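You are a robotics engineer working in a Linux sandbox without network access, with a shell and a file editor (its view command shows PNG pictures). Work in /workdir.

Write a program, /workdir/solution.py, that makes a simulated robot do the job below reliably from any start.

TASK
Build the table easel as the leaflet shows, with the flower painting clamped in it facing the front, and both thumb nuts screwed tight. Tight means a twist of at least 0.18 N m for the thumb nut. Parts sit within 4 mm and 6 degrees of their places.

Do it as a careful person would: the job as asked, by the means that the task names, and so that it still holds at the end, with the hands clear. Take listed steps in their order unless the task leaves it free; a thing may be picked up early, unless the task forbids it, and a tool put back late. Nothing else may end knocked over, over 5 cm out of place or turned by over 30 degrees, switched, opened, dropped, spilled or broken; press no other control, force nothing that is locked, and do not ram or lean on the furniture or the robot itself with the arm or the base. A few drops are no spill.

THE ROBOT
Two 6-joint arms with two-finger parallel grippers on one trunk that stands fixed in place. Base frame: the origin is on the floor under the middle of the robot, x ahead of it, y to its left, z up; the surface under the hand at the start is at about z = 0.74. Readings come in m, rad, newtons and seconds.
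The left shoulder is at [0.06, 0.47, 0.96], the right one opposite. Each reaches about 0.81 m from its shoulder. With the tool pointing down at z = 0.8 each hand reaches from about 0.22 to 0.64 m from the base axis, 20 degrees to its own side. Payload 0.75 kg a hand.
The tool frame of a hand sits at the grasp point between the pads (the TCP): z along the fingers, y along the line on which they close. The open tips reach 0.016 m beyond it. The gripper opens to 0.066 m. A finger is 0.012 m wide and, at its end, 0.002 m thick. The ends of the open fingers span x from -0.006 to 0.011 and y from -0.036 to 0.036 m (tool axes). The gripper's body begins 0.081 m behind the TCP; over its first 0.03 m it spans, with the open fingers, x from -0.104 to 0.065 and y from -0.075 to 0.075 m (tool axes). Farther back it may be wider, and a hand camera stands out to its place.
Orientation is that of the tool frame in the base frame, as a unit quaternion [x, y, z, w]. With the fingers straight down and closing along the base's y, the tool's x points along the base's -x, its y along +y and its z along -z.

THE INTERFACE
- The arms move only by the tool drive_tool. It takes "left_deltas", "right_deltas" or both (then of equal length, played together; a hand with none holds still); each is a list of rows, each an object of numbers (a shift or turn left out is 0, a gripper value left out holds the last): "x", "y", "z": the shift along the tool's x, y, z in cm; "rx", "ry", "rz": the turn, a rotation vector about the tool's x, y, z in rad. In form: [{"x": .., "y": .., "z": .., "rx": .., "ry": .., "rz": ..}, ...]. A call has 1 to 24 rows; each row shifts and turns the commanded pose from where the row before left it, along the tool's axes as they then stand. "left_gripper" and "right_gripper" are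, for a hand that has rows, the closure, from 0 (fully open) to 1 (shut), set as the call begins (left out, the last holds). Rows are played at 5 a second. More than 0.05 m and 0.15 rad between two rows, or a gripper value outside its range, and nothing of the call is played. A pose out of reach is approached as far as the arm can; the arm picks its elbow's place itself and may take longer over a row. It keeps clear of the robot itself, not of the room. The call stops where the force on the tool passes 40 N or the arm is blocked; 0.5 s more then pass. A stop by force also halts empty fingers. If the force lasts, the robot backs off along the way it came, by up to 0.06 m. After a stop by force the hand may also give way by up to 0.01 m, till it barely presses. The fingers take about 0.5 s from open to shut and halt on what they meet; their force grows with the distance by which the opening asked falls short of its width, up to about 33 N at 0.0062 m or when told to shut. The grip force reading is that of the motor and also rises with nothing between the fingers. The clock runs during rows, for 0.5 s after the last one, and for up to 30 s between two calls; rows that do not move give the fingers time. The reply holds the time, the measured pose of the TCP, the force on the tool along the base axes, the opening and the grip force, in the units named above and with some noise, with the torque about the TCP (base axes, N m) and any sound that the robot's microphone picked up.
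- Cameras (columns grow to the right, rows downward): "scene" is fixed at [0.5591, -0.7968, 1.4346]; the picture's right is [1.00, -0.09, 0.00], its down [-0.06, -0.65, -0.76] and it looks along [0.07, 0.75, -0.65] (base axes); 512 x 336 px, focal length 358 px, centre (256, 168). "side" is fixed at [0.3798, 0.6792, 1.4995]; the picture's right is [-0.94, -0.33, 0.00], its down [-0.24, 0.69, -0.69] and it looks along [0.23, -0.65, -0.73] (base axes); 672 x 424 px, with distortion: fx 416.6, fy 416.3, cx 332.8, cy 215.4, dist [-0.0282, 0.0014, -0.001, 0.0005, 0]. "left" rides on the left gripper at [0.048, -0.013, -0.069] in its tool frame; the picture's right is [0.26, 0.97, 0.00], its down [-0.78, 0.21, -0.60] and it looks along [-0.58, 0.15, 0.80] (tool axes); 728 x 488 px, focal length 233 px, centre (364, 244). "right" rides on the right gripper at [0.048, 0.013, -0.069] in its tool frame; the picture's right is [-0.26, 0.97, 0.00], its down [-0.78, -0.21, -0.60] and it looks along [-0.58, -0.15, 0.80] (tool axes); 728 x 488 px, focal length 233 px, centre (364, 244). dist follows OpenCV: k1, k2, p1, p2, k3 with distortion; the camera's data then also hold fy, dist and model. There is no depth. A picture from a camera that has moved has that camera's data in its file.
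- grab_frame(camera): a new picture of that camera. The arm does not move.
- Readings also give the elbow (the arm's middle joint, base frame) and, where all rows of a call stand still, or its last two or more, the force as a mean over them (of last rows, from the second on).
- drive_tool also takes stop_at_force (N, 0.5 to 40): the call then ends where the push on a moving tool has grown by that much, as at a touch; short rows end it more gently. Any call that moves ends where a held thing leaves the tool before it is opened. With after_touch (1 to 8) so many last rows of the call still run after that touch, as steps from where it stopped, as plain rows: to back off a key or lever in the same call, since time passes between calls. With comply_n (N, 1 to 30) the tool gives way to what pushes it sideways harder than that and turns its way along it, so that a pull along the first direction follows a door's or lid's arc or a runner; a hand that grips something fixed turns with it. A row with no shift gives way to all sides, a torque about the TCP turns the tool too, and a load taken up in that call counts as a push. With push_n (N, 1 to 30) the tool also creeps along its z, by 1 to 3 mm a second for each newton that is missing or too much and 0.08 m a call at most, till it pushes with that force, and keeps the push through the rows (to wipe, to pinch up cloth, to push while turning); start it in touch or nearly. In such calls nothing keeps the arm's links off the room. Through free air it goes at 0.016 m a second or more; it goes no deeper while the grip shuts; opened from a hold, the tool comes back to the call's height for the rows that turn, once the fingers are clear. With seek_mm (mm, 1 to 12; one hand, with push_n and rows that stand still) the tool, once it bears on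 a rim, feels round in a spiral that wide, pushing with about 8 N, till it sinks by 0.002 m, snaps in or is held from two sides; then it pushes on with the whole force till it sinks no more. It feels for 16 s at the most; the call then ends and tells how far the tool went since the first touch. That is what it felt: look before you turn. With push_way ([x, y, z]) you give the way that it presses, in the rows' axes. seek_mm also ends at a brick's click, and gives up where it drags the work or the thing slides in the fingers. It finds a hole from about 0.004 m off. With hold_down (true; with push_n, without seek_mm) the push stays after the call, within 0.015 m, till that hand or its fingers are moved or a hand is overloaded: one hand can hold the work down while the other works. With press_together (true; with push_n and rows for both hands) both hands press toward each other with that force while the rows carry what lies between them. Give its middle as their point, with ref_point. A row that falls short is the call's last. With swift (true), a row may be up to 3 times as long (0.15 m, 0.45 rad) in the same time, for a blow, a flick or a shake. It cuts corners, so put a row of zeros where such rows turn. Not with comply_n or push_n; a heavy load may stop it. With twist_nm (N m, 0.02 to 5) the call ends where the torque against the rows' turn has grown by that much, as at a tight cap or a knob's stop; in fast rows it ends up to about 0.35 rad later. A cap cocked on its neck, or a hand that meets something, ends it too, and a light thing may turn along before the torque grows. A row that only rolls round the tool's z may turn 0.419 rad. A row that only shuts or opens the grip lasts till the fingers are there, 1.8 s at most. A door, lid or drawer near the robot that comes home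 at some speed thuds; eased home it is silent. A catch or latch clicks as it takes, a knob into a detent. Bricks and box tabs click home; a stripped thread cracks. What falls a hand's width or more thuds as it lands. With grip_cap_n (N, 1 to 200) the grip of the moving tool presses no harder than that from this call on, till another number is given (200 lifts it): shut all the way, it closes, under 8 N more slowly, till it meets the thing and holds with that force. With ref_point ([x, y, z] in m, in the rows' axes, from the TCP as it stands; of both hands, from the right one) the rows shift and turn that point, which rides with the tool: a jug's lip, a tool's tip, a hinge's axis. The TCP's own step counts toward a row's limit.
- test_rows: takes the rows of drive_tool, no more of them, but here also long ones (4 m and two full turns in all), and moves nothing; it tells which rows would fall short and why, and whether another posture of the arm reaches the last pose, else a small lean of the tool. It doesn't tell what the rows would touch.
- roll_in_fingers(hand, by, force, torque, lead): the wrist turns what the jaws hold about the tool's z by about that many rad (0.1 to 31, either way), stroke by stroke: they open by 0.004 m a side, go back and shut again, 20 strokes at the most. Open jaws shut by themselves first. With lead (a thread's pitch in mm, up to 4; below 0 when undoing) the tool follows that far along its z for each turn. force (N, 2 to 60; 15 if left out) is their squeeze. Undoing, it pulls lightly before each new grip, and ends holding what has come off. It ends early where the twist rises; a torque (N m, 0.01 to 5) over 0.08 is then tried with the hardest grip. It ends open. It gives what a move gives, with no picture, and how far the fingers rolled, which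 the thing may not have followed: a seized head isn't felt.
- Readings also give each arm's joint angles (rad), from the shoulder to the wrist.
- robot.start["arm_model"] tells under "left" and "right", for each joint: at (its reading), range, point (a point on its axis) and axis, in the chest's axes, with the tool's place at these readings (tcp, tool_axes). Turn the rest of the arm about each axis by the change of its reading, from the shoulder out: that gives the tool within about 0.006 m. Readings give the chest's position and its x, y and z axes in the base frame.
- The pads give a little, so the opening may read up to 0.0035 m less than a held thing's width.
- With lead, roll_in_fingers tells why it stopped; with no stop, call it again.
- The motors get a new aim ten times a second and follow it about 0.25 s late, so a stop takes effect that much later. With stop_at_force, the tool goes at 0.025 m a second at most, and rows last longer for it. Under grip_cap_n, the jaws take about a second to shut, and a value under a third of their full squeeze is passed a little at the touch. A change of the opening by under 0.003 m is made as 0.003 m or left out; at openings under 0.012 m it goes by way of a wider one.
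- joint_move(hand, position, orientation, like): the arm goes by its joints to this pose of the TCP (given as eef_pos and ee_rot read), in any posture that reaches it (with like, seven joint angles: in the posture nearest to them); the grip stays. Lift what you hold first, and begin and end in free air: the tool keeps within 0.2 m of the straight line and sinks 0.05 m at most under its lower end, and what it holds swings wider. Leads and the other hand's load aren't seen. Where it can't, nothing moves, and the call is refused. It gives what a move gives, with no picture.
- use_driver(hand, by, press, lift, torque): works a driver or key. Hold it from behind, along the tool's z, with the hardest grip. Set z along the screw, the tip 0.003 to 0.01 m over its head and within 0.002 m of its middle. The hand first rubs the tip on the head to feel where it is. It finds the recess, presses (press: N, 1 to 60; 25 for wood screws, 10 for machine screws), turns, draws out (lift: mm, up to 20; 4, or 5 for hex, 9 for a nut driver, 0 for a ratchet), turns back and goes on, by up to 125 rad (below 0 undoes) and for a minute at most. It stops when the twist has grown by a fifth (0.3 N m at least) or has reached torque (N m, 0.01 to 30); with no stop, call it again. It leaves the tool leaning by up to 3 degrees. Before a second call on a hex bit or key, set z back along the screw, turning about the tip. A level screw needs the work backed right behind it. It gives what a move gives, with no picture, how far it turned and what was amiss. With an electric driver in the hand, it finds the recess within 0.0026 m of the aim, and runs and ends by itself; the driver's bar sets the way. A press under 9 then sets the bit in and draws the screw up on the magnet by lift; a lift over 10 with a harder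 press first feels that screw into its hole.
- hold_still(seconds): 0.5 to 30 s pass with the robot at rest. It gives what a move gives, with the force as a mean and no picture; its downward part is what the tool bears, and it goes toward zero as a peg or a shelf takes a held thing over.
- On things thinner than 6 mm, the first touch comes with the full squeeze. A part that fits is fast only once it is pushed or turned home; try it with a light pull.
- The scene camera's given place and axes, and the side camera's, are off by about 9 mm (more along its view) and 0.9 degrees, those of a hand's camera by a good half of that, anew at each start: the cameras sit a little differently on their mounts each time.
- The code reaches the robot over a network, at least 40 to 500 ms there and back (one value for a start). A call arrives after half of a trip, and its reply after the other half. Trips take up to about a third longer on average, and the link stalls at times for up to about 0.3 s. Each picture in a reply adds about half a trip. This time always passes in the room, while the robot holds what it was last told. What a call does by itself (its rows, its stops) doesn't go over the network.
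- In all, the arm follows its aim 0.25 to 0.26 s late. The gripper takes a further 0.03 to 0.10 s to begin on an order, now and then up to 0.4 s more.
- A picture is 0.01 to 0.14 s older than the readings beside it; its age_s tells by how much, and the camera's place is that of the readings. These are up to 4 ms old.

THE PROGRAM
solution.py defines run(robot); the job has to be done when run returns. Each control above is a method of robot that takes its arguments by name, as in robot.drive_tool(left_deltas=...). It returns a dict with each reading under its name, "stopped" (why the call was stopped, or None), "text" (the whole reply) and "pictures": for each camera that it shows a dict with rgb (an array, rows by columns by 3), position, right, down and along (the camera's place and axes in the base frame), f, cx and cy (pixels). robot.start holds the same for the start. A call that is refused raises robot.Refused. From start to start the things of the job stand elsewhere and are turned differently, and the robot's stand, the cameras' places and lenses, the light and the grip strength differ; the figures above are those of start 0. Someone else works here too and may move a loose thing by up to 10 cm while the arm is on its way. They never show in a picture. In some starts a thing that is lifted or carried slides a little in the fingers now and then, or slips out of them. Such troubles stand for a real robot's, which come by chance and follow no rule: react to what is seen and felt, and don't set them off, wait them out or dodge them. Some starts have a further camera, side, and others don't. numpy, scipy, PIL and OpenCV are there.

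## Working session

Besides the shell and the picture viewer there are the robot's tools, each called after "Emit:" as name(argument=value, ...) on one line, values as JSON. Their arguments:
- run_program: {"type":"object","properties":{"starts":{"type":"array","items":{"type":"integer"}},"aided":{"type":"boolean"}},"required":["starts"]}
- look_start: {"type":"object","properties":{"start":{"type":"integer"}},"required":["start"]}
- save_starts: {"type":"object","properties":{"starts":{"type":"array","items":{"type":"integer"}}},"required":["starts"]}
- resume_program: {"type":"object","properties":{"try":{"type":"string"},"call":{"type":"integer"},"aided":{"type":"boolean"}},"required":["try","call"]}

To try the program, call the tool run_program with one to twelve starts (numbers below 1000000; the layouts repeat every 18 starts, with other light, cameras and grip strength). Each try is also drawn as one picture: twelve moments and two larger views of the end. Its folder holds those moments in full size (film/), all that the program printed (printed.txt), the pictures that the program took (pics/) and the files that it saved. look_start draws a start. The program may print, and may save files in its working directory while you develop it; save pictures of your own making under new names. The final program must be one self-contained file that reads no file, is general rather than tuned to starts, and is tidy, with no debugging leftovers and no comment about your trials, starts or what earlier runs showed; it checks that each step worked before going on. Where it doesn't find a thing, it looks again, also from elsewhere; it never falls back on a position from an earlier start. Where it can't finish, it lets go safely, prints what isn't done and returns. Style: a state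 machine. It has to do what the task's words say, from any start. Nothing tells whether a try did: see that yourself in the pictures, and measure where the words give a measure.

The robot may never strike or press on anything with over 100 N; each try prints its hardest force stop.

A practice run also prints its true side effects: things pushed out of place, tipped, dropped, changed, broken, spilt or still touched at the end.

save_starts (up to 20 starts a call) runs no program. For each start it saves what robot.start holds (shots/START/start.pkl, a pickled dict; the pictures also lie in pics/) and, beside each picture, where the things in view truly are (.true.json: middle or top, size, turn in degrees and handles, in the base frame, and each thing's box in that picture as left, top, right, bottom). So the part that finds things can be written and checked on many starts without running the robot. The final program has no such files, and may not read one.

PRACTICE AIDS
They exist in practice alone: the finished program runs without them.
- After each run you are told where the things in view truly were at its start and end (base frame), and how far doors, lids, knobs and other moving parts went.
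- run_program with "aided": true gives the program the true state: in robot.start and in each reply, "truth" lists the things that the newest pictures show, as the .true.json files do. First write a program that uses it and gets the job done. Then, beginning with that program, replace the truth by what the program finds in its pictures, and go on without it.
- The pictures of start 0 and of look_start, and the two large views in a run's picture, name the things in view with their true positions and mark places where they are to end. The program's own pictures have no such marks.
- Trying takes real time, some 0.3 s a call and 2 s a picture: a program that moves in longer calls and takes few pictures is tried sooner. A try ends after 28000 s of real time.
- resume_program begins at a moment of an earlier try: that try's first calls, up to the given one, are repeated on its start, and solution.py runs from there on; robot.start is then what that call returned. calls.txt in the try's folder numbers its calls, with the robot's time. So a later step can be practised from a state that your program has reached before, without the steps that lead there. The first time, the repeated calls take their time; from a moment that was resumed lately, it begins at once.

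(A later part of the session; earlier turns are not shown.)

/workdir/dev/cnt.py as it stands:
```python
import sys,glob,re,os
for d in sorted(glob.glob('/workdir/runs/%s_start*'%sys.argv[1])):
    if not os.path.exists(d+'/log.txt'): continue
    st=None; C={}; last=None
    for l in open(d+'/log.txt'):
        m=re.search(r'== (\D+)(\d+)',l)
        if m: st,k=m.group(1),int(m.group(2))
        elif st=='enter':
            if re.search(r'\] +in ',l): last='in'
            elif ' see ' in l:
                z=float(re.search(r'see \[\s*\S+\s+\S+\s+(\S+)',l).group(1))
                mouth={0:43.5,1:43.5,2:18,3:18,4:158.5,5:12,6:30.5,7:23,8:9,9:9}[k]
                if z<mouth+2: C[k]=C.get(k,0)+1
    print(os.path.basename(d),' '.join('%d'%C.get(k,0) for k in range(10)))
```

Emit:
run_program(starts=[100,101,102,103,104,105,106,107,108,109,110,111], aided=true)

```text
start 100: the program ran to its end; ended at 2608 s after 1177 calls; force stops 0; side effects: none; picture: runs/050_start100/film.png
truly, at the start (base frame, m): easel upright middle [0.443, -0.295, 0.763], turned -172.0 degrees; stop pin middle [0.464, -0.129, 0.757], turned 75.0 degrees; easel upright middle [0.507, -0.286, 0.763], turned -172.0 degrees; stop pin middle [0.532, -0.241, 0.757], turned 173.0 degrees; easel ledge middle [0.38, 0.303, 0.761], turned -92.0 degrees; flower painting middle [0.576, 0.296, 0.808], turned -92.0 degrees; canvas clamp middle [0.447, 0.304, 0.757], turned -92.0 degrees; head rail middle [0.527, 0.298, 0.755], turned -92.0 degrees; thumb nut middle [0.359, -0.325, 0.756], turned -137.0 degrees; thumb nut middle [0.387, -0.396, 0.756], turned 98.0 degrees; upright board middle [0.435, -0.295, 0.754], turned -82.0 degrees; easel base middle [0.494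, -0.005, 0.765], turned -90.0 degrees; violet bottle cap middle [0.631, -0.134, 0.746], turned -21.0 degrees; rail board middle [0.471, 0.3, 0.754], turned -92.0 degrees; short frame bar middle [0.709, -0.192, 0.747], turned -1.0 degrees; yellow bottle cap middle [0.694, -0.135, 0.746], turned -99.0 degrees
truly, at the end (base frame, m): easel upright middle [0.522, -0.041, 0.876], turned -71.0 degrees; stop pin middle [0.478, 0.071, 0.815], turned 108.0 degrees; easel upright middle [0.483, 0.072, 0.876], turned -71.0 degrees; stop pin middle [0.517, -0.043, 0.815], turned 108.0 degrees; easel ledge middle [0.496, 0.013, 0.834], turned -71.0 degrees; flower painting middle [0.486, 0.011, 0.895], turned -71.0 degrees; canvas clamp middle [0.495, 0.013, 0.958], turned -71.0 degrees; head rail middle [0.502, 0.016, 0.987], turned -71.0 degrees; thumb nut middle [0.521, -0.041, 1.002], turned 105.0 degrees; thumb nut middle [0.482, 0.072, 1.002], turned -30.0 degrees; upright board middle [0.432, -0.296, 0.754], turned -82.0 degrees; rail board middle [0.471, 0.3, 0.754], turned -92.0 degrees; cork ring middle [0.659, 0.305, 0.744], turned 90.0 degrees; cork ring middle [0.644, 0.225, 0.744], turned 90.0 degrees; peg picture board middle [0.694, -0.465, 0.754], turned -90.0 degrees
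The easel is built and both thumb nuts are tight.

start 101: the program ran to its end; ended at 3000 s after 1253 calls; force stops 0; side effects: none; picture: runs/050_start101/film.png
truly, at the start (base frame, m): easel upright middle [0.516, -0.319, 0.763], turned 178.0 degrees; stop pin middle [0.399, -0.281, 0.757], turned -124.0 degrees; easel upright middle [0.58, -0.321, 0.763], turned 178.0 degrees; stop pin middle [0.48, -0.196, 0.765], turned 159.0 degrees; easel ledge middle [0.413, 0.18, 0.761], turned -89.0 degrees; flower painting middle [0.609, 0.182, 0.808], turned -89.0 degrees; canvas clamp middle [0.494, 0.181, 0.757], turned -89.0 degrees; head rail middle [0.561, 0.182, 0.755], turned -89.0 degrees; thumb nut middle [0.446, -0.341, 0.756], turned 88.0 degrees; thumb nut middle [0.427, -0.462, 0.754], turned 134.0 degrees; upright board middle [0.508, -0.318, 0.754], turned -92.0 degrees; easel base middle [0.544, -0.055, 0.765], turned -90.0 degrees; rail board middle [0.505, 0.181, 0.754], turned -89.0 degrees; violet bottle cap middle [0.681, -0.184, 0.746], turned -21.0 degrees; white bottle cap middle [0.709, -0.119, 0.746], turned 77.0 degrees; yellow bottle cap middle [0.744, -0.185, 0.746], turned -99.0 degrees
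truly, at the end (base frame, m): easel upright middle [0.52, 0.013, 0.876], turned -79.0 degrees; stop pin middle [0.514, 0.011, 0.815], turned -74.0 degrees; easel upright middle [0.543, -0.104, 0.876], turned -79.0 degrees; stop pin middle [0.537, -0.106, 0.815], turned -78.0 degrees; easel ledge middle [0.524, -0.047, 0.834], turned -79.0 degrees; flower painting middle [0.516, -0.049, 0.895], turned -79.0 degrees; canvas clamp middle [0.525, -0.047, 0.958], turned -79.0 degrees; head rail middle [0.533, -0.045, 0.987], turned -79.0 degrees; thumb nut middle [0.545, -0.104, 1.002], turned -179.0 degrees; thumb nut middle [0.521, 0.013, 1.002], turned -103.0 degrees; upright board middle [0.508, -0.318, 0.754], turned -92.0 degrees; rail board middle [0.504, 0.181, 0.754], turned -89.0 degrees
The easel is built and both thumb nuts are tight.

start 102: the program ran to its end; ended at 4073 s after 1647 calls; force stops 0; side effects: none; picture: runs/050_start102/film.png
truly, at the start (base frame, m): easel upright middle [0.516, -0.196, 0.763], turned -178.0 degrees; stop pin middle [0.4, -0.057, 0.757], turned -5.0 degrees; easel upright middle [0.58, -0.194, 0.763], turned -178.0 degrees; stop pin middle [0.455, -0.237, 0.765], turned -160.0 degrees; easel ledge middle [0.428, 0.352, 0.761], turned -96.0 degrees; flower painting middle [0.623, 0.333, 0.808], turned -96.0 degrees; canvas clamp middle [0.508, 0.344, 0.757], turned -96.0 degrees; head rail middle [0.574, 0.337, 0.755], turned -96.0 degrees; thumb nut middle [0.437, -0.189, 0.756], turned 115.0 degrees; thumb nut middle [0.425, -0.29, 0.756], turned 18.0 degrees; easel base middle [0.544, 0.095, 0.765], turned -90.0 degrees; rail board middle [0.519, 0.343, 0.754], turned -96.0 degrees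; upright board middle [0.508, -0.196, 0.754], turned -88.0 degrees; violet print cap middle [0.709, 0.235, 0.746], turned -90.0 degrees; cork ring middle [0.694, 0.325, 0.744], turned 90.0 degrees
truly, at the end (base frame, m): easel upright middle [0.51, 0.141, 0.875], turned -68.0 degrees; stop pin middle [0.504, 0.139, 0.815], turned -68.0 degrees; easel upright middle [0.555, 0.03, 0.875], turned -69.0 degrees; stop pin middle [0.549, 0.028, 0.815], turned 112.0 degrees; easel ledge middle [0.525, 0.083, 0.834], turned -68.0 degrees; flower painting middle [0.519, 0.078, 0.895], turned -68.0 degrees; canvas clamp middle [0.525, 0.083, 0.958], turned -68.0 degrees; head rail middle [0.532, 0.086, 0.987], turned -68.0 degrees; thumb nut middle [0.555, 0.03, 1.002], turned 50.0 degrees; thumb nut middle [0.509, 0.141, 1.002], turned 172.0 degrees; rail board middle [0.519, 0.343, 0.754], turned -96.0 degrees; upright board middle [0.508, -0.196, 0.754], turned -88.0 degrees; cork ring middle [0.694, 0.325, 0.744], turned 90.0 degrees; easel base middle [0.528, 0.084, 0.765], turned -68.0 degrees; cork ring middle [0.709, 0.405, 0.744], turned 90.0 degrees
enter: the right arm cannot reach along a straight way
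carry: the thumb nut cannot be brought home as it lies in the fingers
The easel is built and both thumb nuts are tight.

start 103: the program ran to its end; ended at 3764 s after 1815 calls; force stops 0; side effects: none; picture: runs/050_start103/film.png
truly, at the start (base frame, m): easel upright middle [0.551, -0.219, 0.763], turned 178.0 degrees; stop pin middle [0.444, -0.34, 0.765], turned 129.0 degrees; easel upright middle [0.615, -0.222, 0.763], turned 178.0 degrees; stop pin middle [0.507, -0.426, 0.746], turned 1.0 degrees; easel ledge middle [0.474, 0.314, 0.761], turned -98.0 degrees; flower painting middle [0.668, 0.287, 0.808], turned -98.0 degrees; canvas clamp middle [0.555, 0.303, 0.757], turned -98.0 degrees; head rail middle [0.623, 0.342, 0.755], turned 87.0 degrees; thumb nut middle [0.495, -0.229, 0.756], turned 105.0 degrees; thumb nut middle [0.481, -0.284, 0.756], turned -33.0 degrees; upright board middle [0.543, -0.219, 0.754], turned -92.0 degrees; easel base middle [0.594, 0.045, 0.765], turned -90.0 degrees; rail board middle [0.565, 0.302, 0.754], turned -98.0 degrees
truly, at the end (base frame, m): easel upright middle [0.541, 0.111, 0.876], turned -65.0 degrees; stop pin middle [0.536, 0.108, 0.815], turned -69.0 degrees; easel upright middle [0.592, 0.002, 0.876], turned -65.0 degrees; stop pin middle [0.587, 0.0, 0.815], turned 113.0 degrees; easel ledge middle [0.56, 0.053, 0.834], turned -65.0 degrees; flower painting middle [0.549, 0.05, 0.894], turned -65.0 degrees; canvas clamp middle [0.559, 0.053, 0.958], turned -65.0 degrees; head rail middle [0.565, 0.056, 0.987], turned 115.0 degrees; thumb nut middle [0.591, 0.002, 1.002], turned 121.0 degrees; thumb nut middle [0.539, 0.11, 1.002], turned -135.0 degrees;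 rail board middle [0.569, 0.299, 0.754], turned -95.0 degrees; upright board middle [0.543, -0.219, 0.754], turned -92.0 degrees
enter: the right arm cannot reach along a straight way
carry: the stop pin cannot be brought home as it lies in the fingers
The easel is built and both thumb nuts are tight.

start 104: the program ran to its end; ended at 1711 s after 671 calls; force stops 0; side effects: none; picture: runs/050_start104/film.png
truly, at the start (base frame, m): easel upright middle [0.553, -0.296, 0.763], turned -177.0 degrees; stop pin middle [0.521, -0.293, 0.754], turned 43.0 degrees; easel upright middle [0.617, -0.293, 0.763], turned -177.0 degrees; stop pin middle [0.448, -0.244, 0.765], turned 172.0 degrees; easel ledge middle [0.487, 0.232, 0.761], turned 82.0 degrees; flower painting middle [0.687, 0.278, 0.808], turned -87.0 degrees; canvas clamp middle [0.572, 0.273, 0.757], turned -87.0 degrees; head rail middle [0.638, 0.276, 0.755], turned -87.0 degrees; thumb nut middle [0.489, -0.343, 0.756], turned -130.0 degrees; thumb nut middle [0.488, -0.392, 0.756], turned 93.0 degrees; upright board middle [0.545, -0.296, 0.754], turned -87.0 degrees; easel base middle [0.594, -0.005, 0.765], turned -90.0 degrees
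truly, at the end (base frame, m): easel upright middle [0.555, 0.061, 0.875], turned -69.0 degrees; stop pin middle [0.592, -0.053, 0.815], turned -68.0 degrees; easel upright middle [0.599, -0.051, 0.875], turned -69.0 degrees; stop pin middle [0.548, 0.058, 0.815], turned -57.0 degrees; easel ledge middle [0.563, 0.3, 0.779], turned 83.0 degrees; flower painting middle [0.687, 0.278, 0.808], turned -87.0 degrees; canvas clamp middle [0.572, 0.273, 0.757], turned -87.0 degrees; head rail middle [0.638, 0.276, 0.755], turned -87.0 degrees; thumb nut middle [0.489, -0.343, 0.756], turned -130.0 degrees; thumb nut middle [0.488, -0.392, 0.756], turned 93.0 degrees; upright board middle [0.545, -0.296, 0.754], turned -87.0 degrees; rail board middle [0.582, 0.273, 0.754], turned -87.0 degrees
enter: the ledge has left the fingers
check: the ledge is not in its place
The ledge is nowhere to be found.
Not done: place the ledge, place the painting, place the clamp, place the head rail, place the thumb nut, place the thumb nut, tighten a thumb nut, tighten a thumb nut

start 105: the program ran to its end; ended at 2577 s after 1162 calls; force stops 0; side effects: none; picture: runs/050_start105/film.png
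truly, at the start (base frame, m): easel upright middle [0.493, -0.326, 0.763], turned 177.0 degrees; stop pin middle [0.391, -0.244, 0.765], turned -105.0 degrees; easel upright middle [0.557, -0.33, 0.763], turned 177.0 degrees; stop pin middle [0.604, -0.399, 0.757], turned -4.0 degrees; easel ledge middle [0.433, 0.174, 0.761], turned 95.0 degrees; flower painting middle [0.625, 0.207, 0.808], turned -89.0 degrees; canvas clamp middle [0.51, 0.204, 0.757], turned -89.0 degrees; head rail middle [0.588, 0.231, 0.755], turned 94.0 degrees; thumb nut middle [0.422, -0.347, 0.756], turned 87.0 degrees; thumb nut middle [0.434, -0.416, 0.756], turned -33.0 degrees; upright board middle [0.485, -0.325, 0.754], turned -93.0 degrees; easel base middle [0.544, -0.055, 0.765], turned -90.0 degrees; rail board middle [0.521, 0.204, 0.754], turned -89.0 degrees
truly, at the end (base frame, m): easel upright middle [0.507, 0.021, 0.876], turned -69.0 degrees; stop pin middle [0.544, -0.092, 0.815], turned -70.0 degrees; easel upright middle [0.55, -0.09, 0.876], turned -69.0 degrees; stop pin middle [0.501, 0.019, 0.815], turned 116.0 degrees; easel ledge middle [0.521, -0.037, 0.834], turned -69.0 degrees; flower painting middle [0.512, -0.041, 0.895], turned -69.0 degrees; canvas clamp middle [0.52, -0.037, 0.958], turned -69.0 degrees; head rail middle [0.527, -0.035, 0.987], turned 112.0 degrees; thumb nut middle [0.549, -0.09, 1.002], turned -80.0 degrees; thumb nut middle [0.506, 0.021, 1.002], turned -146.0 degrees; upright board middle [0.485, -0.325, 0.754], turned -93.0 degrees; rail board middle [0.52, 0.204, 0.754], turned -88.0 degrees
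carry: the ledge has left the fingers
The easel is built and both thumb nuts are tight.

start 106: the program ran to its end; ended at 3394 s after 1326 calls; force stops 0; side effects: none; picture: runs/050_start106/film.png
truly, at the start (base frame, m): easel upright middle [0.554, -0.351, 0.763], turned -177.0 degrees; stop pin middle [0.515, -0.235, 0.755], turned -90.0 degrees; easel upright middle [0.618, -0.347, 0.763], turned -177.0 degrees; stop pin middle [0.446, -0.409, 0.757], turned 127.0 degrees; easel ledge middle [0.46, 0.316, 0.761], turned -72.0 degrees; flower painting middle [0.675, 0.248, 0.808], turned -87.0 degrees; canvas clamp middle [0.56, 0.241, 0.757], turned -87.0 degrees; head rail middle [0.626, 0.245, 0.755], turned -87.0 degrees; thumb nut middle [0.482, -0.352, 0.756], turned 73.0 degrees; thumb nut middle [0.508, -0.473, 0.756], turned -125.0 degrees; easel base middle [0.594, -0.055, 0.765], turned -90.0 degrees; rail board middle [0.571, 0.242, 0.754], turned -87.0 degrees; upright board middle [0.546, -0.351, 0.754], turned -87.0 degrees
truly, at the end (base frame, m): easel upright middle [0.542, 0.019, 0.875], turned -70.0 degrees; stop pin middle [0.577, -0.095, 0.815], turned -75.0 degrees; easel upright middle [0.583, -0.093, 0.875], turned -70.0 degrees; stop pin middle [0.536, 0.017, 0.815], turned -58.0 degrees; easel ledge middle [0.555, -0.04, 0.834], turned -70.0 degrees; flower painting middle [0.546, -0.043, 0.895], turned -71.0 degrees; canvas clamp middle [0.555, -0.039, 0.958], turned -70.0 degrees; head rail middle [0.563, -0.037, 0.987], turned -70.0 degrees; thumb nut middle [0.542, 0.019, 1.002], turned -31.0 degrees; thumb nut middle [0.583, -0.093, 1.002], turned 133.0 degrees; upright board middle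 [0.546, -0.351, 0.754], turned -87.0 degrees; rail board middle [0.571, 0.242, 0.754], turned -86.0 degrees
see_pin: the stop pin does not show in its hole
see_pin: the stop pin does not show in its hole
turn_nut: a stroke on the thumb nut failed: the fingers missed it
The easel is built and both thumb nuts are tight.

start 107: the program ran to its end; ended at 1452 s after 608 calls; force stops 0; side effects: none; picture: runs/050_start107/film.png
truly, at the start (base frame, m): easel upright middle [0.515, -0.232, 0.763], turned 178.0 degrees; stop pin middle [0.446, -0.212, 0.765], turned 174.0 degrees; easel upright middle [0.579, -0.234, 0.763], turned 178.0 degrees; stop pin middle [0.399, -0.279, 0.757], turned -80.0 degrees; easel ledge middle [0.433, 0.303, 0.761], turned -93.0 degrees; flower painting middle [0.629, 0.291, 0.808], turned -93.0 degrees; canvas clamp middle [0.514, 0.298, 0.757], turned -93.0 degrees; head rail middle [0.58, 0.294, 0.755], turned -93.0 degrees; thumb nut middle [0.452, -0.301, 0.756], turned -138.0 degrees; thumb nut middle [0.441, -0.367, 0.756], turned 104.0 degrees; upright board middle [0.507, -0.231, 0.754], turned -92.0 degrees; easel base middle [0.544, 0.045, 0.765], turned -90.0 degrees
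truly, at the end (base frame, m): easel upright middle [0.513, 0.099, 0.875], turned -70.0 degrees; stop pin middle [0.548, -0.016, 0.815], turned -65.0 degrees; easel upright middle [0.554, -0.014, 0.875], turned -70.0 degrees; stop pin middle [0.507, 0.097, 0.815], turned -65.0 degrees; easel ledge middle [0.449, 0.084, 0.786], turned -53.0 degrees; flower painting middle [0.629, 0.291, 0.808], turned -93.0 degrees; canvas clamp middle [0.514, 0.298, 0.757], turned -93.0 degrees; head rail middle [0.58, 0.294, 0.755], turned -93.0 degrees; thumb nut middle [0.452, -0.301, 0.756], turned -138.0 degrees; thumb nut middle [0.441, -0.367, 0.756], turned 104.0 degrees; rail board middle [0.525, 0.298, 0.754], turned -93.0 degrees; upright board middle [0.507, -0.231, 0.754], turned -92.0 degrees; cork ring middle [0.709, 0.355, 0.744], turned 90.0 degrees; cork ring middle [0.694, 0.275, 0.744], turned 90.0 degrees
check: the ledge is not in its place
The ledge is nowhere to be found.
Not done: place the ledge, place the painting, place the clamp, place the head rail, place the thumb nut, place the thumb nut, tighten a thumb nut, tighten a thumb nut

start 108: the program ran to its end; ended at 2709 s after 1275 calls; force stops 0; side effects: none; picture: runs/050_start108/film.png
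truly, at the start (base frame, m): easel upright middle [0.557, -0.282, 0.763], turned -180.0 degrees; stop pin middle [0.454, -0.152, 0.765], turned 72.0 degrees; easel upright middle [0.621, -0.281, 0.763], turned -180.0 degrees; stop pin middle [0.51, -0.133, 0.757], turned 164.0 degrees; easel ledge middle [0.478, 0.291, 0.761], turned -93.0 degrees; flower painting middle [0.674, 0.28, 0.808], turned -93.0 degrees; canvas clamp middle [0.559, 0.286, 0.757], turned -93.0 degrees; head rail middle [0.625, 0.283, 0.755], turned -93.0 degrees; thumb nut middle [0.487, -0.307, 0.756], turned 90.0 degrees; thumb nut middle [0.507, -0.417, 0.756], turned 84.0 degrees; upright board middle [0.549, -0.281, 0.754], turned -90.0 degrees; rail board middle [0.57, 0.286, 0.754], turned -93.0 degrees; easel base middle [0.594, -0.005, 0.765], turned -90.0 degrees
truly, at the end (base frame, m): easel upright middle [0.548, 0.066, 0.876], turned -66.0 degrees; stop pin middle [0.59, -0.045, 0.815], turned 112.0 degrees; easel upright middle [0.596, -0.043, 0.875], turned -67.0 degrees; stop pin middle [0.542, 0.064, 0.815], turned -62.0 degrees; easel ledge middle [0.565, 0.009, 0.834], turned -66.0 degrees; flower painting middle [0.555, 0.007, 0.895], turned -67.0 degrees; canvas clamp middle [0.564, 0.008, 0.958], turned -66.0 degrees; head rail middle [0.571, 0.011, 0.987], turned -66.0 degrees; thumb nut middle [0.547, 0.066, 1.002], turned 69.0 degrees; thumb nut middle [0.595, -0.043, 1.002], turned 110.0 degrees; upright board middle [0.549, -0.281, 0.754], turned -90.0 degrees; rail board middle [0.57, 0.286, 0.754], turned -93.0 degrees
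The easel is built and both thumb nuts are tight.

start 109: the program ran to its end; ended at 2679 s after 1261 calls; force stops 0; side effects: none; picture: runs/050_start109/film.png
truly, at the start (base frame, m): easel upright middle [0.556, -0.3, 0.763], turned -176.0 degrees; stop pin middle [0.501, -0.166, 0.765], turned -100.0 degrees; easel upright middle [0.619, -0.296, 0.763], turned -176.0 degrees; stop pin middle [0.458, -0.159, 0.757], turned 137.0 degrees; easel ledge middle [0.47, 0.279, 0.761], turned -88.0 degrees; flower painting middle [0.666, 0.285, 0.808], turned -88.0 degrees; canvas clamp middle [0.551, 0.281, 0.757], turned -88.0 degrees; head rail middle [0.617, 0.283, 0.755], turned -88.0 degrees; thumb nut middle [0.494, -0.31, 0.756], turned -108.0 degrees; thumb nut middle [0.498, -0.427, 0.756], turned 2.0 degrees; upright board middle [0.548, -0.3, 0.754], turned -86.0 degrees; easel base middle [0.594, -0.005, 0.765], turned -90.0 degrees; rail board middle [0.561, 0.282, 0.754], turned -88.0 degrees; violet bottle cap middle [0.731, -0.134, 0.746], turned -21.0 degrees
truly, at the end (base frame, m): easel upright middle [0.545, 0.063, 0.876], turned -64.0 degrees; stop pin middle [0.539, 0.06, 0.815], turned -69.0 degrees; easel upright middle [0.597, -0.045, 0.876], turned -65.0 degrees; stop pin middle [0.592, -0.047, 0.815], turned 120.0 degrees; easel ledge middle [0.564, 0.006, 0.834], turned -64.0 degrees; flower painting middle [0.556, 0.0, 0.895], turned -64.0 degrees; canvas clamp middle [0.563, 0.006, 0.958], turned -64.0 degrees; head rail middle [0.57, 0.009, 0.987], turned -64.0 degrees; thumb nut middle [0.596, -0.045, 1.002], turned 151.0 degrees; thumb nut middle [0.544, 0.062, 1.002], turned -72.0 degrees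; upright board middle [0.548, -0.3, 0.754], turned -86.0 degrees; rail board middle [0.561, 0.282, 0.754], turned -88.0 degrees
The easel is built and both thumb nuts are tight.

start 110: the program ran to its end; ended at 2982 s after 1322 calls; force stops 0; side effects: none; picture: runs/050_start110/film.png
truly, at the start (base frame, m): easel upright middle [0.551, -0.224, 0.763], turned 176.0 degrees; stop pin middle [0.433, -0.296, 0.757], turned -103.0 degrees; easel upright middle [0.615, -0.228, 0.763], turned 176.0 degrees; stop pin middle [0.44, -0.35, 0.765], turned 61.0 degrees; easel ledge middle [0.487, 0.348, 0.761], turned -94.0 degrees; flower painting middle [0.682, 0.336, 0.808], turned -94.0 degrees; canvas clamp middle [0.568, 0.343, 0.757], turned -94.0 degrees; head rail middle [0.634, 0.339, 0.755], turned -94.0 degrees; thumb nut middle [0.463, -0.251, 0.756], turned -36.0 degrees; thumb nut middle [0.475, -0.312, 0.756], turned 86.0 degrees; upright board middle [0.543, -0.223, 0.754], turned -94.0 degrees
truly, at the end (base frame, m): easel upright middle [0.543, 0.107, 0.876], turned -69.0 degrees; stop pin middle [0.536, 0.105, 0.815], turned -69.0 degrees; easel upright middle [0.585, -0.005, 0.875], turned -69.0 degrees; stop pin middle [0.579, -0.007, 0.815], turned -59.0 degrees; easel ledge middle [0.557, 0.048, 0.834], turned -69.0 degrees; flower painting middle [0.549, 0.044, 0.895], turned -70.0 degrees; canvas clamp middle [0.557, 0.049, 0.958], turned -69.0 degrees; head rail middle [0.565, 0.052, 0.987], turned -69.0 degrees; thumb nut middle [0.543, 0.107, 1.002], turned 8.0 degrees; thumb nut middle [0.586, -0.004, 1.002], turned -156.0 degrees; rail board middle [0.582, 0.341, 0.754], turned -91.0 degrees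; upright board middle [0.543, -0.223, 0.754], turned -94.0 degrees
The easel is built and both thumb nuts are tight.

start 111: the program ran to its end; ended at 3007 s after 1353 calls; force stops 0; side effects: none; picture: runs/050_start111/film.png
truly, at the start (base frame, m): easel upright middle [0.541, -0.294, 0.763], turned -176.0 degrees; stop pin middle [0.486, -0.194, 0.767], turned -117.0 degrees; easel upright middle [0.605, -0.29, 0.763], turned -176.0 degrees; stop pin middle [0.575, -0.14, 0.757], turned 136.0 degrees; easel ledge middle [0.482, 0.268, 0.761], turned -86.0 degrees; flower painting middle [0.678, 0.281, 0.808], turned -86.0 degrees; canvas clamp middle [0.563, 0.274, 0.757], turned -86.0 degrees; head rail middle [0.629, 0.278, 0.755], turned -86.0 degrees; thumb nut middle [0.462, -0.294, 0.756], turned 151.0 degrees; thumb nut middle [0.477, -0.391, 0.756], turned 94.0 degrees; upright board middle [0.533, -0.294, 0.754], turned -86.0 degrees; easel base middle [0.594, -0.005, 0.765], turned -90.0 degrees; rail board middle [0.574, 0.274, 0.754], turned -86.0 degrees
truly, at the end (base frame, m): easel upright middle [0.549, 0.073, 0.876], turned -68.0 degrees; stop pin middle [0.589, -0.039, 0.815], turned 128.0 degrees; easel upright middle [0.594, -0.037, 0.876], turned -68.0 degrees; stop pin middle [0.543, 0.071, 0.815], turned -66.0 degrees; easel ledge middle [0.565, 0.015, 0.834], turned -68.0 degrees; flower painting middle [0.555, 0.013, 0.895], turned -68.0 degrees; canvas clamp middle [0.563, 0.015, 0.958], turned -68.0 degrees; head rail middle [0.57, 0.017, 0.987], turned -68.0 degrees; thumb nut middle [0.593, -0.038, 1.002], turned 101.0 degrees; thumb nut middle [0.547, 0.073, 1.002], turned 153.0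 degrees; upright board middle [0.532, -0.294, 0.754], turned -86.0 degrees; rail board middle [0.589, 0.274, 0.754], turned -84.0 degrees
check: the painting is not in its place
The easel is built and both thumb nuts are tight.
```

```bash
cd /workdir; python dev/cnt.py 050; awk '/== spot4/{f=1} f' runs/050_start104/log.txt | cut -c1-170 | sed 's/  */ /g' | grep -v "seek" | head -70; ls runs/050_start104 | cut -d@ -f1 | tail -62 | tr '\n' ' '
```

```text
050_start100 1 1 6 1 1 1 1 1 1 1
050_start101 1 1 1 1 1 1 1 1 1 1
050_start102 1 1 1 6 1 1 1 1 2 1
050_start103 1 1 1 7 1 1 1 1 1 1
050_start104 1 1 2 6 0 0 0 0 0 0
050_start105 2 1 1 1 1 1 1 2 1 1
050_start106 1 1 1 2 1 1 1 1 1 1
050_start107 1 1 1 1 1 0 0 0 0 0
050_start108 1 1 2 1 1 1 1 1 1 1
050_start109 2 1 1 1 1 2 1 1 1 1
050_start110 1 1 2 2 1 1 1 1 1 1
050_start111 1 1 2 1 1 4 1 1 1 1
[428] == spot4 t=982
[432] spot ledge 1.02 [-0.7 0.2 -0.5] 0.18
[433] == choose4 t=992
[433] plan ledge left 12.93 1.47 0 [-7.5 0. 14. ] [ 0.1 1. 0.1 1. -0.1 -0. 0. 0.1 -1. ]
[433] == take4 t=992
[436] confirm [0.0, 0.96]
[436] reach ledge 0.96 [ 0.2 0. -0. ] [ 0.5 0.3 0.2 -0.1 -0.1 0.1]
[438] confirm [0.0, 0.97]
[438] reach ledge 0.97 [-0.1 -0. 0. ] [ 0.6 0.3 -0.2 -0.2 -0. 0.1]
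[441] at grasp [-0.2 -0.5 0.1 -0.2 -0. -0.2]
[442] shut 50.5 32.6
[444] hold [0.97] 200 [-1.1 0.3 9.4 -0.2 -0.2 -0.2]
[445] == set_down4 t=1018
[445] set down ledge [510. 295. 746.9 0. 0. -0.1] 1.44
[454] == choose4 t=1047
[454] == spot4 t=1047
[458] spot ledge 0.96 [0.3 0.4 0.4] 0.52
[459] == choose4 t=1056
[459] plan ledge left 1.5 inf 0 [-7.5 84. 14. ] [ 0. 0.5 -0.9 1. 0. 0. 0. -0.9 -0.5]
[459] == take4 t=1056
[463] confirm [0.0, 0.92]
[463] reach ledge 0.92 [-0.3 -1.6 -0.5] [ 0.3 -1.6 0.6 0.3 0.6 -0.2]
[465] confirm [0.0, 0.7, 0.65]
[465] reach ledge 0.7 [0.2 0.6 0.2] [ 1.1 1.2 -0.4 -0. -0.2 0.1]
[467] at grasp [-0.3 -0.2 0. -0.1 0.1 0.1]
[468] shut 50.5 33.1
[470] hold [0.16, 0.11] 179 [ 1. 0.4 -0.4 -0.4 0.2 0.6]
[471] == carry4 t=1083
[472] glance 0.96 [-0.9 1.4 -1.2]
[472] carry 0.06 0 [-30.5 19.7 85.8 -59.4 34.8 72.3]
[478] == align4 t=1111
[480] hold [0.12, 0.64] 287 [15. -0.1 8.2 0.6 -1.9 -0.7]
[480] see [ 4.6 -0.8 180.7 -1.5 1.4 1.5] ba3/136 up21/157 up10/217 st11/31 le11/287 50.2
[484] hold [0.77, 0.74] 342 [-0.1 -0. 0.1 -0. 0.5 -0. ]
[484] see [ 1.9 1. 188.9 0. -0.3 1.3] ba6/200 up23/150 up11/177 st0/29 le78/343 50.2
[489] hold [0.73, 0.69] 286 [ 0.2 0. -0.2 -0. -1.2 -0. ]
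[489] see [ -1.2 0.2 189.4 -0.9 -0.2 0.1] ba4/164 up24/152 up10/183 st0/33 le72/284 50.2
[492] hold [0.75, 0.7] 286 [ 0.2 -0. -0.1 0.1 -1.3 0.1]
[492] see [ -0.7 -0. 188.8 -1.3 -0.2 0.2] ba2/99 up27/151 up7/178 st0/36 le74/284 50.2
[493] == enter4 t=1125
[494] in 182.8 [ -0.3 -1.7 181.3 0.2 0.4 -0. ] [-4. 2.8 -1.7] [0. 0. 0.]
[495] in 175.3 [ 0.2 -0.9 175.7 0. -0.2 -0.1] [ 4.3 -1.1 -1. ] [0. 0. 0.]
[496] in 170.0 [ 0.5 0.9 169.5 0.2 -0.2 -0. ] [-0.7 1. 0.7] [0. 0. 0.]
[497] in 165.8 [ -0.6 1. 166.4 0.1 0.1 -0. ] [0.1 1.5 0.7] [0. 0. 0.]
[498] in 163.8 [ -1.2 0.6 163.9 0. 0.1 -0.2] [0.4 1.3 1.2] [0. 0. 0.]
[499] in 161.9 [ -1.2 0. 162.5 -0. 0.1 -0.3] [-0.8 0.7 0.4] [0. 0. 0.]
[500] in 160.5 [ -1.1 -0. 159.5 0.3 0.1 -0.3] [-0.2 2. -0.1] [0. 0. 0.]
[501] in 157.5 [ -0.4 -0.3 156.6 -0.2 -0.1 0.1] [0.1 0.3 2. ] [0. 0. 0.]
[502] in 154.6 [ 0.6 -0.2 154.2 -0.1 -0. 0.1] [-2.2 1.9 0.4] [0. 0. 0.]
[503] in 152.2 [ 1.1 0.3 151.7 0.1 -0.1 0.1] [0.9 0.8 0.8] [0. 0. 0.]
[504] in 149.7 [ 1.1 0.2 148.6 0. -0. 0.2] [-0.2 1.4 -0.1] [0. 0. 0.]
[506] hold [0.18, 0.74] 261 [ 1.7 -0. -0.9 0.1 -14.1 0.1]
[506] see [ -1.9 -2.4 166.1 -14.4 -0.1 -0.9] ba4/179 up8/114 up7/133 st2/39 le15/400 50.2
[508] in 162.2 [ 0. 0.3 160.6 0.3 -0.2 -0.1] [ 3.2 -1.5 0.2] [0. 0. 0.]
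[509] in 158.6 [ 0.2 -0.2 159.1 0. 0.1 -0.1] [-0.6 0. 0.9] [0. 0. 0.]
[510] in 157.1 [ 0.8 1.3 154.4 0.3 -0.2 -0. ] [ 3.5 -0.6 -1. ] [0. 0. 0.]
[511] in 152.4 [ -0.9 0.9 150.4 0.3 0.3 0.2] [-2.7 2.3 -1.5] [0. 0. 0.]
[512] in 148.4 [ -0.5 0.8 148.2 0.3 0.2 -0. ] [-0.8 2. 1.1] [0. 0. 0.]
[514] hold [0.19, 0.68] 264 [ 1.7 0. -1.4 0.4 -14. -0. ]
[514] see [ -1.3 1.6 165. -13.5 0.5 0.1] ba9/228 up3/150 up8/121 st6/28 le17/400 50.2
[515] STOP drive_tool stopped in row 7 (left hand): the held thing left the tool; the commanded pose is now the measured one
[515] TROUBLE the ledge has left the fingers
[515] == recover4 t=1157
[517] == check4 t=1162
[519] locate ledge 0 0.25 253 [ 0.6 5.2 -3.2 -0.6 -0.8 -2.7]
[527] locate ledge 0 0.05 376 [ 0.8 -0.8 4.7 -1.2 3.1 0.3]
[527] locate ledge 0 0.06 383 [ 0.3 -0.9 7.5 -0.1 0.6 0.1]
[527] locate ledge 0 0.04 386 [ 0.1 -0.9 9.9 0.3 -0.7 0.2]
[527] locate ledge 0 0.06 376 [ 2.5 -1. 15.4 -0.4 1.2 -1.5]
[527] locate ledge 0 0.07 370 [-0.8 -0.6 21.6 0.4 -2. 0.7]
cp_0060_choose0 cp_0083_choose0 cp_0088_choose0 cp_0101_carry0 cp_0122_enter0 cp_0148_release0 cp_0157_choose1 cp_0162_choose1 cp_0180_carry1 cp_0192_enter1 cp_0213_release1 cp_0222_choose2 cp_0227_choose2 cp_0236_carry2 cp_0250_enter2 cp_0275_release2 cp_0284_choose3 cp_0289_choose3 cp_0294_choose3 cp_0304_carry3 cp_0317_enter3 cp_0385_release3 cp_0394_choose4 cp_0418_choose4 cp_0423_choose4 cp_0428_choose4 cp_0433_choose4 cp_0445_set_down4 cp_0454_choose4 cp_0459_choose4 cp_0471_carry4 cp_0493_enter4 cp_0515_recover4 cp_0528_recover4 cp_0532_choose4 cp_0537_choose4 cp_0542_choose4 cp_0547_choose4 cp_0553_choose4 cp_0561_choose4 cp_0570_choose4 cp_0575_choose4 cp_0583_choose4 cp_0591_choose4 cp_0598_choose4 cp_0603_choose4 cp_0608_choose4 cp_0616_choose4 cp_0621_choose4 cp_0628_choose4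 cp_0634_choose4 cp_0644_choose4 cp_0649_choose4 cp_0657_choose4 cp_0666_choose4 film film.png log.txt pics printed.txt replies.pkl solution.py 
```

```bash
cd /workdir && awk '/== spot4/{f=1} f' runs/050_start107/log.txt | cut -c1-170 | sed 's/  */ /g' | grep -v "seek" | head -90; ls runs/050_start107 | cut -d@ -f1 | grep -v seek | tail -82 | head -62 | tr '\n' ' '
```

```text
[360] == spot4 t=813
[364] spot ledge 1.01 [-0.5 0.5 0.3] 0.2
[365] == choose4 t=821
[365] plan ledge left 1.43 inf 0 [-7.5 84. 14. ] [ 0. 0.5 -0.9 1. -0.1 0. -0. -0.9 -0.5]
[365] == take4 t=821
[369] confirm [0.0, 0.65, 0.58]
[369] reach ledge 0.65 [ 2.9 10.8 1.1] [ 5.1 11.6 2. 0.1 0.6 -0.5]
[371] confirm [0.0, 0.59, 0.53]
[371] reach ledge 0.59 [ 0.3 -1.3 -0.1] [ 1.5 -0.7 -1.1 -0.2 -0.1 -0.1]
[372] at grasp [ 0.6 0.5 -0.1 0.2 -0. -0.1]
[373] shut 50.7 28.1
[375] hold [0.1, 0.69] 153 [ 2.8 -0.4 15.2 -0.7 0.2 0.4]
[376] == carry4 t=844
[377] glance 0.95 [-2.9 2.4 -1.4]
[377] carry 0.0 0 [-24.7 11.1 96.9 -65.5 43. 84.3]
[384] == align4 t=874
[386] hold [0.55, 0.71] 305 [ 0.6 0.1 -0.5 0. -3.4 -0.1]
[386] see [ 1. -5.9 199.4 -3.4 0.4 2.4] ba19/200 up18/153 up24/184 st0/6 st0/20 le53/312 50.3
[392] hold [0.57, 0.7] 298 [ 0.3 -0.1 -0.5 0.1 -6. -0.2]
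[392] see [ -1. -0.5 198. -5.7 0.4 0.7] ba41/214 up14/157 up23/166 st0/4 st10/36 le57/309 50.3
[395] hold [0.58, 0.76] 304 [ 0.3 0. 0.1 -0.3 -5.3 0.1]
[395] see [ 1.8 1. 197.9 -5.8 -0.5 1.1] ba34/253 up15/162 up16/164 st0/6 st10/44 le56/310 50.3
[401] hold [0.57, 0.69] 297 [ 0.6 0. -0.6 0.3 -6.8 -0.3]
[401] see [ 1.9 -4.2 198.8 -6.7 0.5 0.8] ba31/276 up16/184 up15/150 st0/6 st7/25 le57/307 50.3
[402] == enter4 t=890
[403] in 192.8 [ 2. 2.3 193. -0. 0.2 0.1] [-4.7 3. -1.6] [0. 0. 0.]
[404] in 187.0 [ 1.1 0.8 187.3 -0.2 -0.1 0. ] [-0.5 1.6 1.4] [0. 0. 0.]
[405] in 181.3 [ 1.3 0.3 181.6 -0.1 -0.1 0.3] [0.5 1.5 1.4] [0. 0. 0.]
[406] in 175.6 [ 0.7 -0.1 176.7 -0.2 0.1 0.3] [0.8 1.9 1.3] [0. 0. 0.]
[407] in 170.7 [ -0.2 -0.7 169.6 -0.1 0.1 0.3] [-1. 1.9 0.1] [0. 0. 0.]
[408] in 165.9 [ -0.1 -0.2 164.9 -0. -0. -0.1] [0.3 0.8 2.5] [0. 0. 0.]
[409] in 162.8 [ 0.2 -0.2 162.4 -0. -0. -0. ] [0.1 1.3 1.2] [0. 0. 0.]
[410] in 160.4 [ 0.5 -0.3 160.8 0. -0.1 0. ] [-1.2 0.8 1.3] [0. 0. 0.]
[411] in 158.8 [ 0.4 -0. 158.8 0. -0.1 0.1] [ 0.4 -0.1 0.7] [0. 0. 0.]
[412] in 156.8 [ 0.6 -0.3 156.9 0. -0.1 0.1] [0. 0.9 1.3] [0. 0. 0.]
[413] in 154.9 [ 0.8 -0.3 154.9 -0. -0.1 0. ] [0. 0.8 0.5] [0. 0. 0.]
[414] in 152.9 [ 0.6 -0.2 152.8 -0. -0.1 0.1] [-0.4 0.5 1.3] [0. 0. 0.]
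[415] in 150.8 [ 0.1 0.9 149.3 0. 0. 0.1] [1.3 0.6 1.6] [0. 0. 0.]
[417] hold [0.18, 0.12] 400 [-2.6 -0.1 2.6 -0.5 0. -0.1]
[417] see [ 1.9 -2.9 146.1 0.3 -0.3 1.4] ba26/307 up5/168 up5/114 st10/25 st3/23 le16/400 50.3
[417] == insert4 t=907
[418] in 143.1 [ 2. 1.2 144.2 0. -0. 0.3] [0.4 2. 1.4] [-1.2 -1.2 -0. ]
[419] in 139.2 [ 0.2 1.9 138.1 0.2 0.5 0.2] [-1.6 1.8 -0.6] [-0.6 -0.6 -0. ]
[420] in 132.1 [ 0.4 -0.1 132.2 0.4 0.2 0.1] [0.4 1.4 0.8] [-0.3 -0.3 -0. ]
[421] in 126.2 [ -0.2 -0.5 126.4 -0. -0. -0. ] [-0.2 0.8 0.9] [-0.2 -0.2 -0. ]
[422] in 120.4 [ -0.2 0.3 119. 0.2 0.1 -0. ] [0.5 1. 1.4] [-0.1 -0.1 -0. ]
[423] in 113.0 [ 0.7 0. 112.4 0.2 -0.1 0.1] [-1.2 0.4 1.1] [-0. -0. -0.]
[424] in 106.4 [ -0.8 0.9 105.1 0.2 0.1 0.1] [ 0.1 1.8 -0.1] [-0. -0. -0.]
[425] in 99.1 [-0.4 0.7 98.1 0.1 -0.1 0.1] [0.2 1.8 1. ] [-0. -0. -0.]
[426] in 92.1 [-0.3 0.9 91. 0.2 -0.1 -0. ] [0.1 1.2 1.1] [-0. -0. -0.]
[427] in 85.0 [ 0.1 0.3 84.4 0.1 -0. 0. ] [-1.1 1.6 0.5] [-0. -0. -0.]
[428] in 78.4 [ 0.3 0.8 77.2 0.1 0. 0.1] [ 0. 0.6 -0.3] [-0. -0. -0.]
[429] in 71.2 [-1.5 -0.9 69.5 -0.1 0.3 -0.3] [-0.3 1.8 0.4] [-0. -0. -0.]
[430] in 63.5 [-1.5 -0.8 64.8 -0.2 0. -0.2] [0. 1.3 0.6] [-0. -0. -0.]
[431] in 58.8 [ 0.4 0. 58.2 -0. -0.1 -0.3] [0. 0.4 0. ] [-0. -0. -0.]
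[432] in 52.2 [-0.3 0.5 52.1 -0.1 0.2 0. ] [0. 1.3 0.3] [-0. -0. -0.]
[433] in 46.1 [-0.5 -0.3 45.1 0.1 0.2 0. ] [-0.7 2.6 -0.8] [-0. -0. -0.]
[434] in 39.1 [-0.4 0.6 38.1 0.2 0.1 -0.1] [-0.5 1. 0.2] [-0. -0. -0.]
[436] hold [0.12, 0.11] 328 [-3. -0.2 0.9 2. -6.2 1.8]
[436] see [-4.2 3.9 49.8 -7.1 -0.1 -7.7] ba82/400 up36/276 up0/98 st85/24 st46/12 le9/342 50.3
[437] in 43.8 [ 5.1 3.8 41.5 0.1 0.3 0.6] [-0.9 2.2 -2.5] [-0. -0. -0.]
[438] in 35.5 [ 3.5 1. 38.2 -0. -0.1 0.4] [-0.8 3. 2.8] [-2.5 -1.8 -0. ]
[439] in 32.2 [ 1.4 0.1 34.8 -0.1 -0. 0.4] [0.1 2.9 3.3] [-3.2 -2.1 -0. ]
[440] in 28.8 [ 0.9 0.9 31.6 -0.1 -0. 0.4] [-0.5 3.7 2.9] [-2.8 -2.3 -0. ]
[441] in 25.6 [ 0.4 0. 28.3 -0.2 -0.1 0.3] [-0.7 3.4 2. ] [-2.3 -1.9 -0. ]
[442] in 22.3 [-0.2 -0.6 24.8 -0.2 -0.1 0.3] [0. 2.8 2.3] [-2.3 -1.8 -0. ]
[443] in 18.8 [-0.8 -0.9 20.8 -0.2 0. 0.1] [-0.6 2.2 2. ] [-2.1 -1.3 -0. ]
[444] in 14.8 [-0.4 -0.7 17.4 -0.2 -0. 0.3] [0. 3.1 2.4] [-2.1 -1.1 0. ]
[445] in 11.4 [-1.2 -0.2 13.6 -0.1 -0.1 0.2] [-1.1 3.2 1.7] [-1.6 -0.8 0. ]
[446] in 7.6 [-0.9 -0.1 10.8 -0.5 -0.3 0.1] [-0.4 3.2 2.6] [-1.3 -0.7 0. ]
[447] in 2.8 [-0. -0.3 4.5 -0.1 -0.1 0.2] [-3. 5. 0.2] [-0.6 -0.3 0. ]
[449] hold [0.2, 0.19] 289 [-1.3 0.2 1.2 -0.1 1.7 0.5]
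[449] see [ 2.8 -0. 2.3 1.9 -0.6 -0.2] ba52/398 up7/250 up2/185 le20/338 50.3
[450] in -3.0 [ 1.3 1.5 -2.3 -0.3 -0.1 0.2] [-0.4 1.5 1.2] [-0.3 -0.2 0. ]
[451] == release4 t=945
[453] == check4 t=950
[455] locate ledge 0 0.08 331 [-2.7 0.8 -4.5 0.6 -3.3 -1.1]
[465] locate ledge 0 0.05 371 [ 1.2 -1.4 3.7 0. 0.7 2.6]
[465] locate ledge 0 0.06 372 [0.8 0.2 5.4 0. 2.1 0.3]
[465] locate ledge 0 0.03 358 [-0.6 -1.1 8.1 -0.2 0.9 -0.3]
[465] locate ledge 0 0.04 353 [ 0.9 0.6 17.9 0.9 0.7 -2.3]
[465] locate ledge 0 0.05 349 [ 2. -0.1 20.8 0.5 -0.8 -1. ]
[465] locate ledge 0 0.04 349 [-0.1 -1. 28.6 0.2 0. 0.9]
[465] locate ledge 0 0.06 346 [ 0.1 0. 29.2 -0.5 1. 0.7]
[465] locate ledge 0 0.05 324 [-1. 1.4 37.3 -0.9 -0.7 -1.3]
[465] locate ledge 0 0.07 292 [ 0.6 2.1 40.9 1.9 0.1 1.4]
[465] locate ledge 0 0.08 294 [-0.7 0.9 46.1 -1.1 -1.1 -1.6]
[465] locate ledge 0 0.11 263 [-0.5 0.6 49.4 1.5 -1.3 -1.6]
[465] locate ledge 0 0.09 253 [-0.1 0. 55.7 -0.8 0.3 -0.8]
[465] locate ledge 0 0.09 258 [-1.4 -0.4 60.1 -1.9 -1.7 -0.7]
0288_spot.jpg 0293_reach.jpg 0295_reach.jpg 0308_see.jpg 0311_see.jpg 0313_see.jpg 0329_see.jpg 0335_see.jpg 0338_see.jpg 0345_check.jpg 0353_pin.jpg 0358_pin.jpg 0364_spot.jpg 0369_reach.jpg 0371_reach.jpg 0386_see.jpg 0392_see.jpg 0395_see.jpg 0401_see.jpg 0417_see.jpg 0436_see.jpg 0449_see.jpg 0455_check.jpg 0465_recheck.jpg calls.txt cp_0064_choose0 cp_0090_choose0 cp_0095_choose0 cp_0110_carry0 cp_0128_enter0 cp_0154_release0 cp_0162_choose1 cp_0167_choose1 cp_0179_carry1 cp_0192_enter1 cp_0216_release1 cp_0224_choose2 cp_0229_choose2 cp_0239_carry2 cp_0253_enter2 cp_0270_release2 cp_0278_choose3 cp_0283_choose3 cp_0289_choose3 cp_0299_carry3 cp_0314_enter3 cp_0341_release3 cp_0350_choose4 cp_0355_choose4 cp_0360_choose4 cp_0365_choose4 cp_0376_carry4 cp_0402_enter4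 cp_0451_release4 cp_0466_recover4 cp_0470_choose4 cp_0474_choose4 cp_0482_choose4 cp_0490_choose4 cp_0497_choose4 cp_0502_choose4 cp_0509_choose4 
```

```bash
cd /workdir && python - <<'EOF'
import cv2,numpy as np
def L(f,w=1400):
    im=cv2.imread(f); return cv2.resize(im,(w,int(im.shape[0]*w/im.shape[1])),interpolation=cv2.INTER_AREA)
cv2.imwrite('v/a.png',np.vstack([L('runs/050_start104/0492_see.jpg'),L('runs/050_start107/0401_see.jpg')]))
EOF
```

```text
(no output)
```

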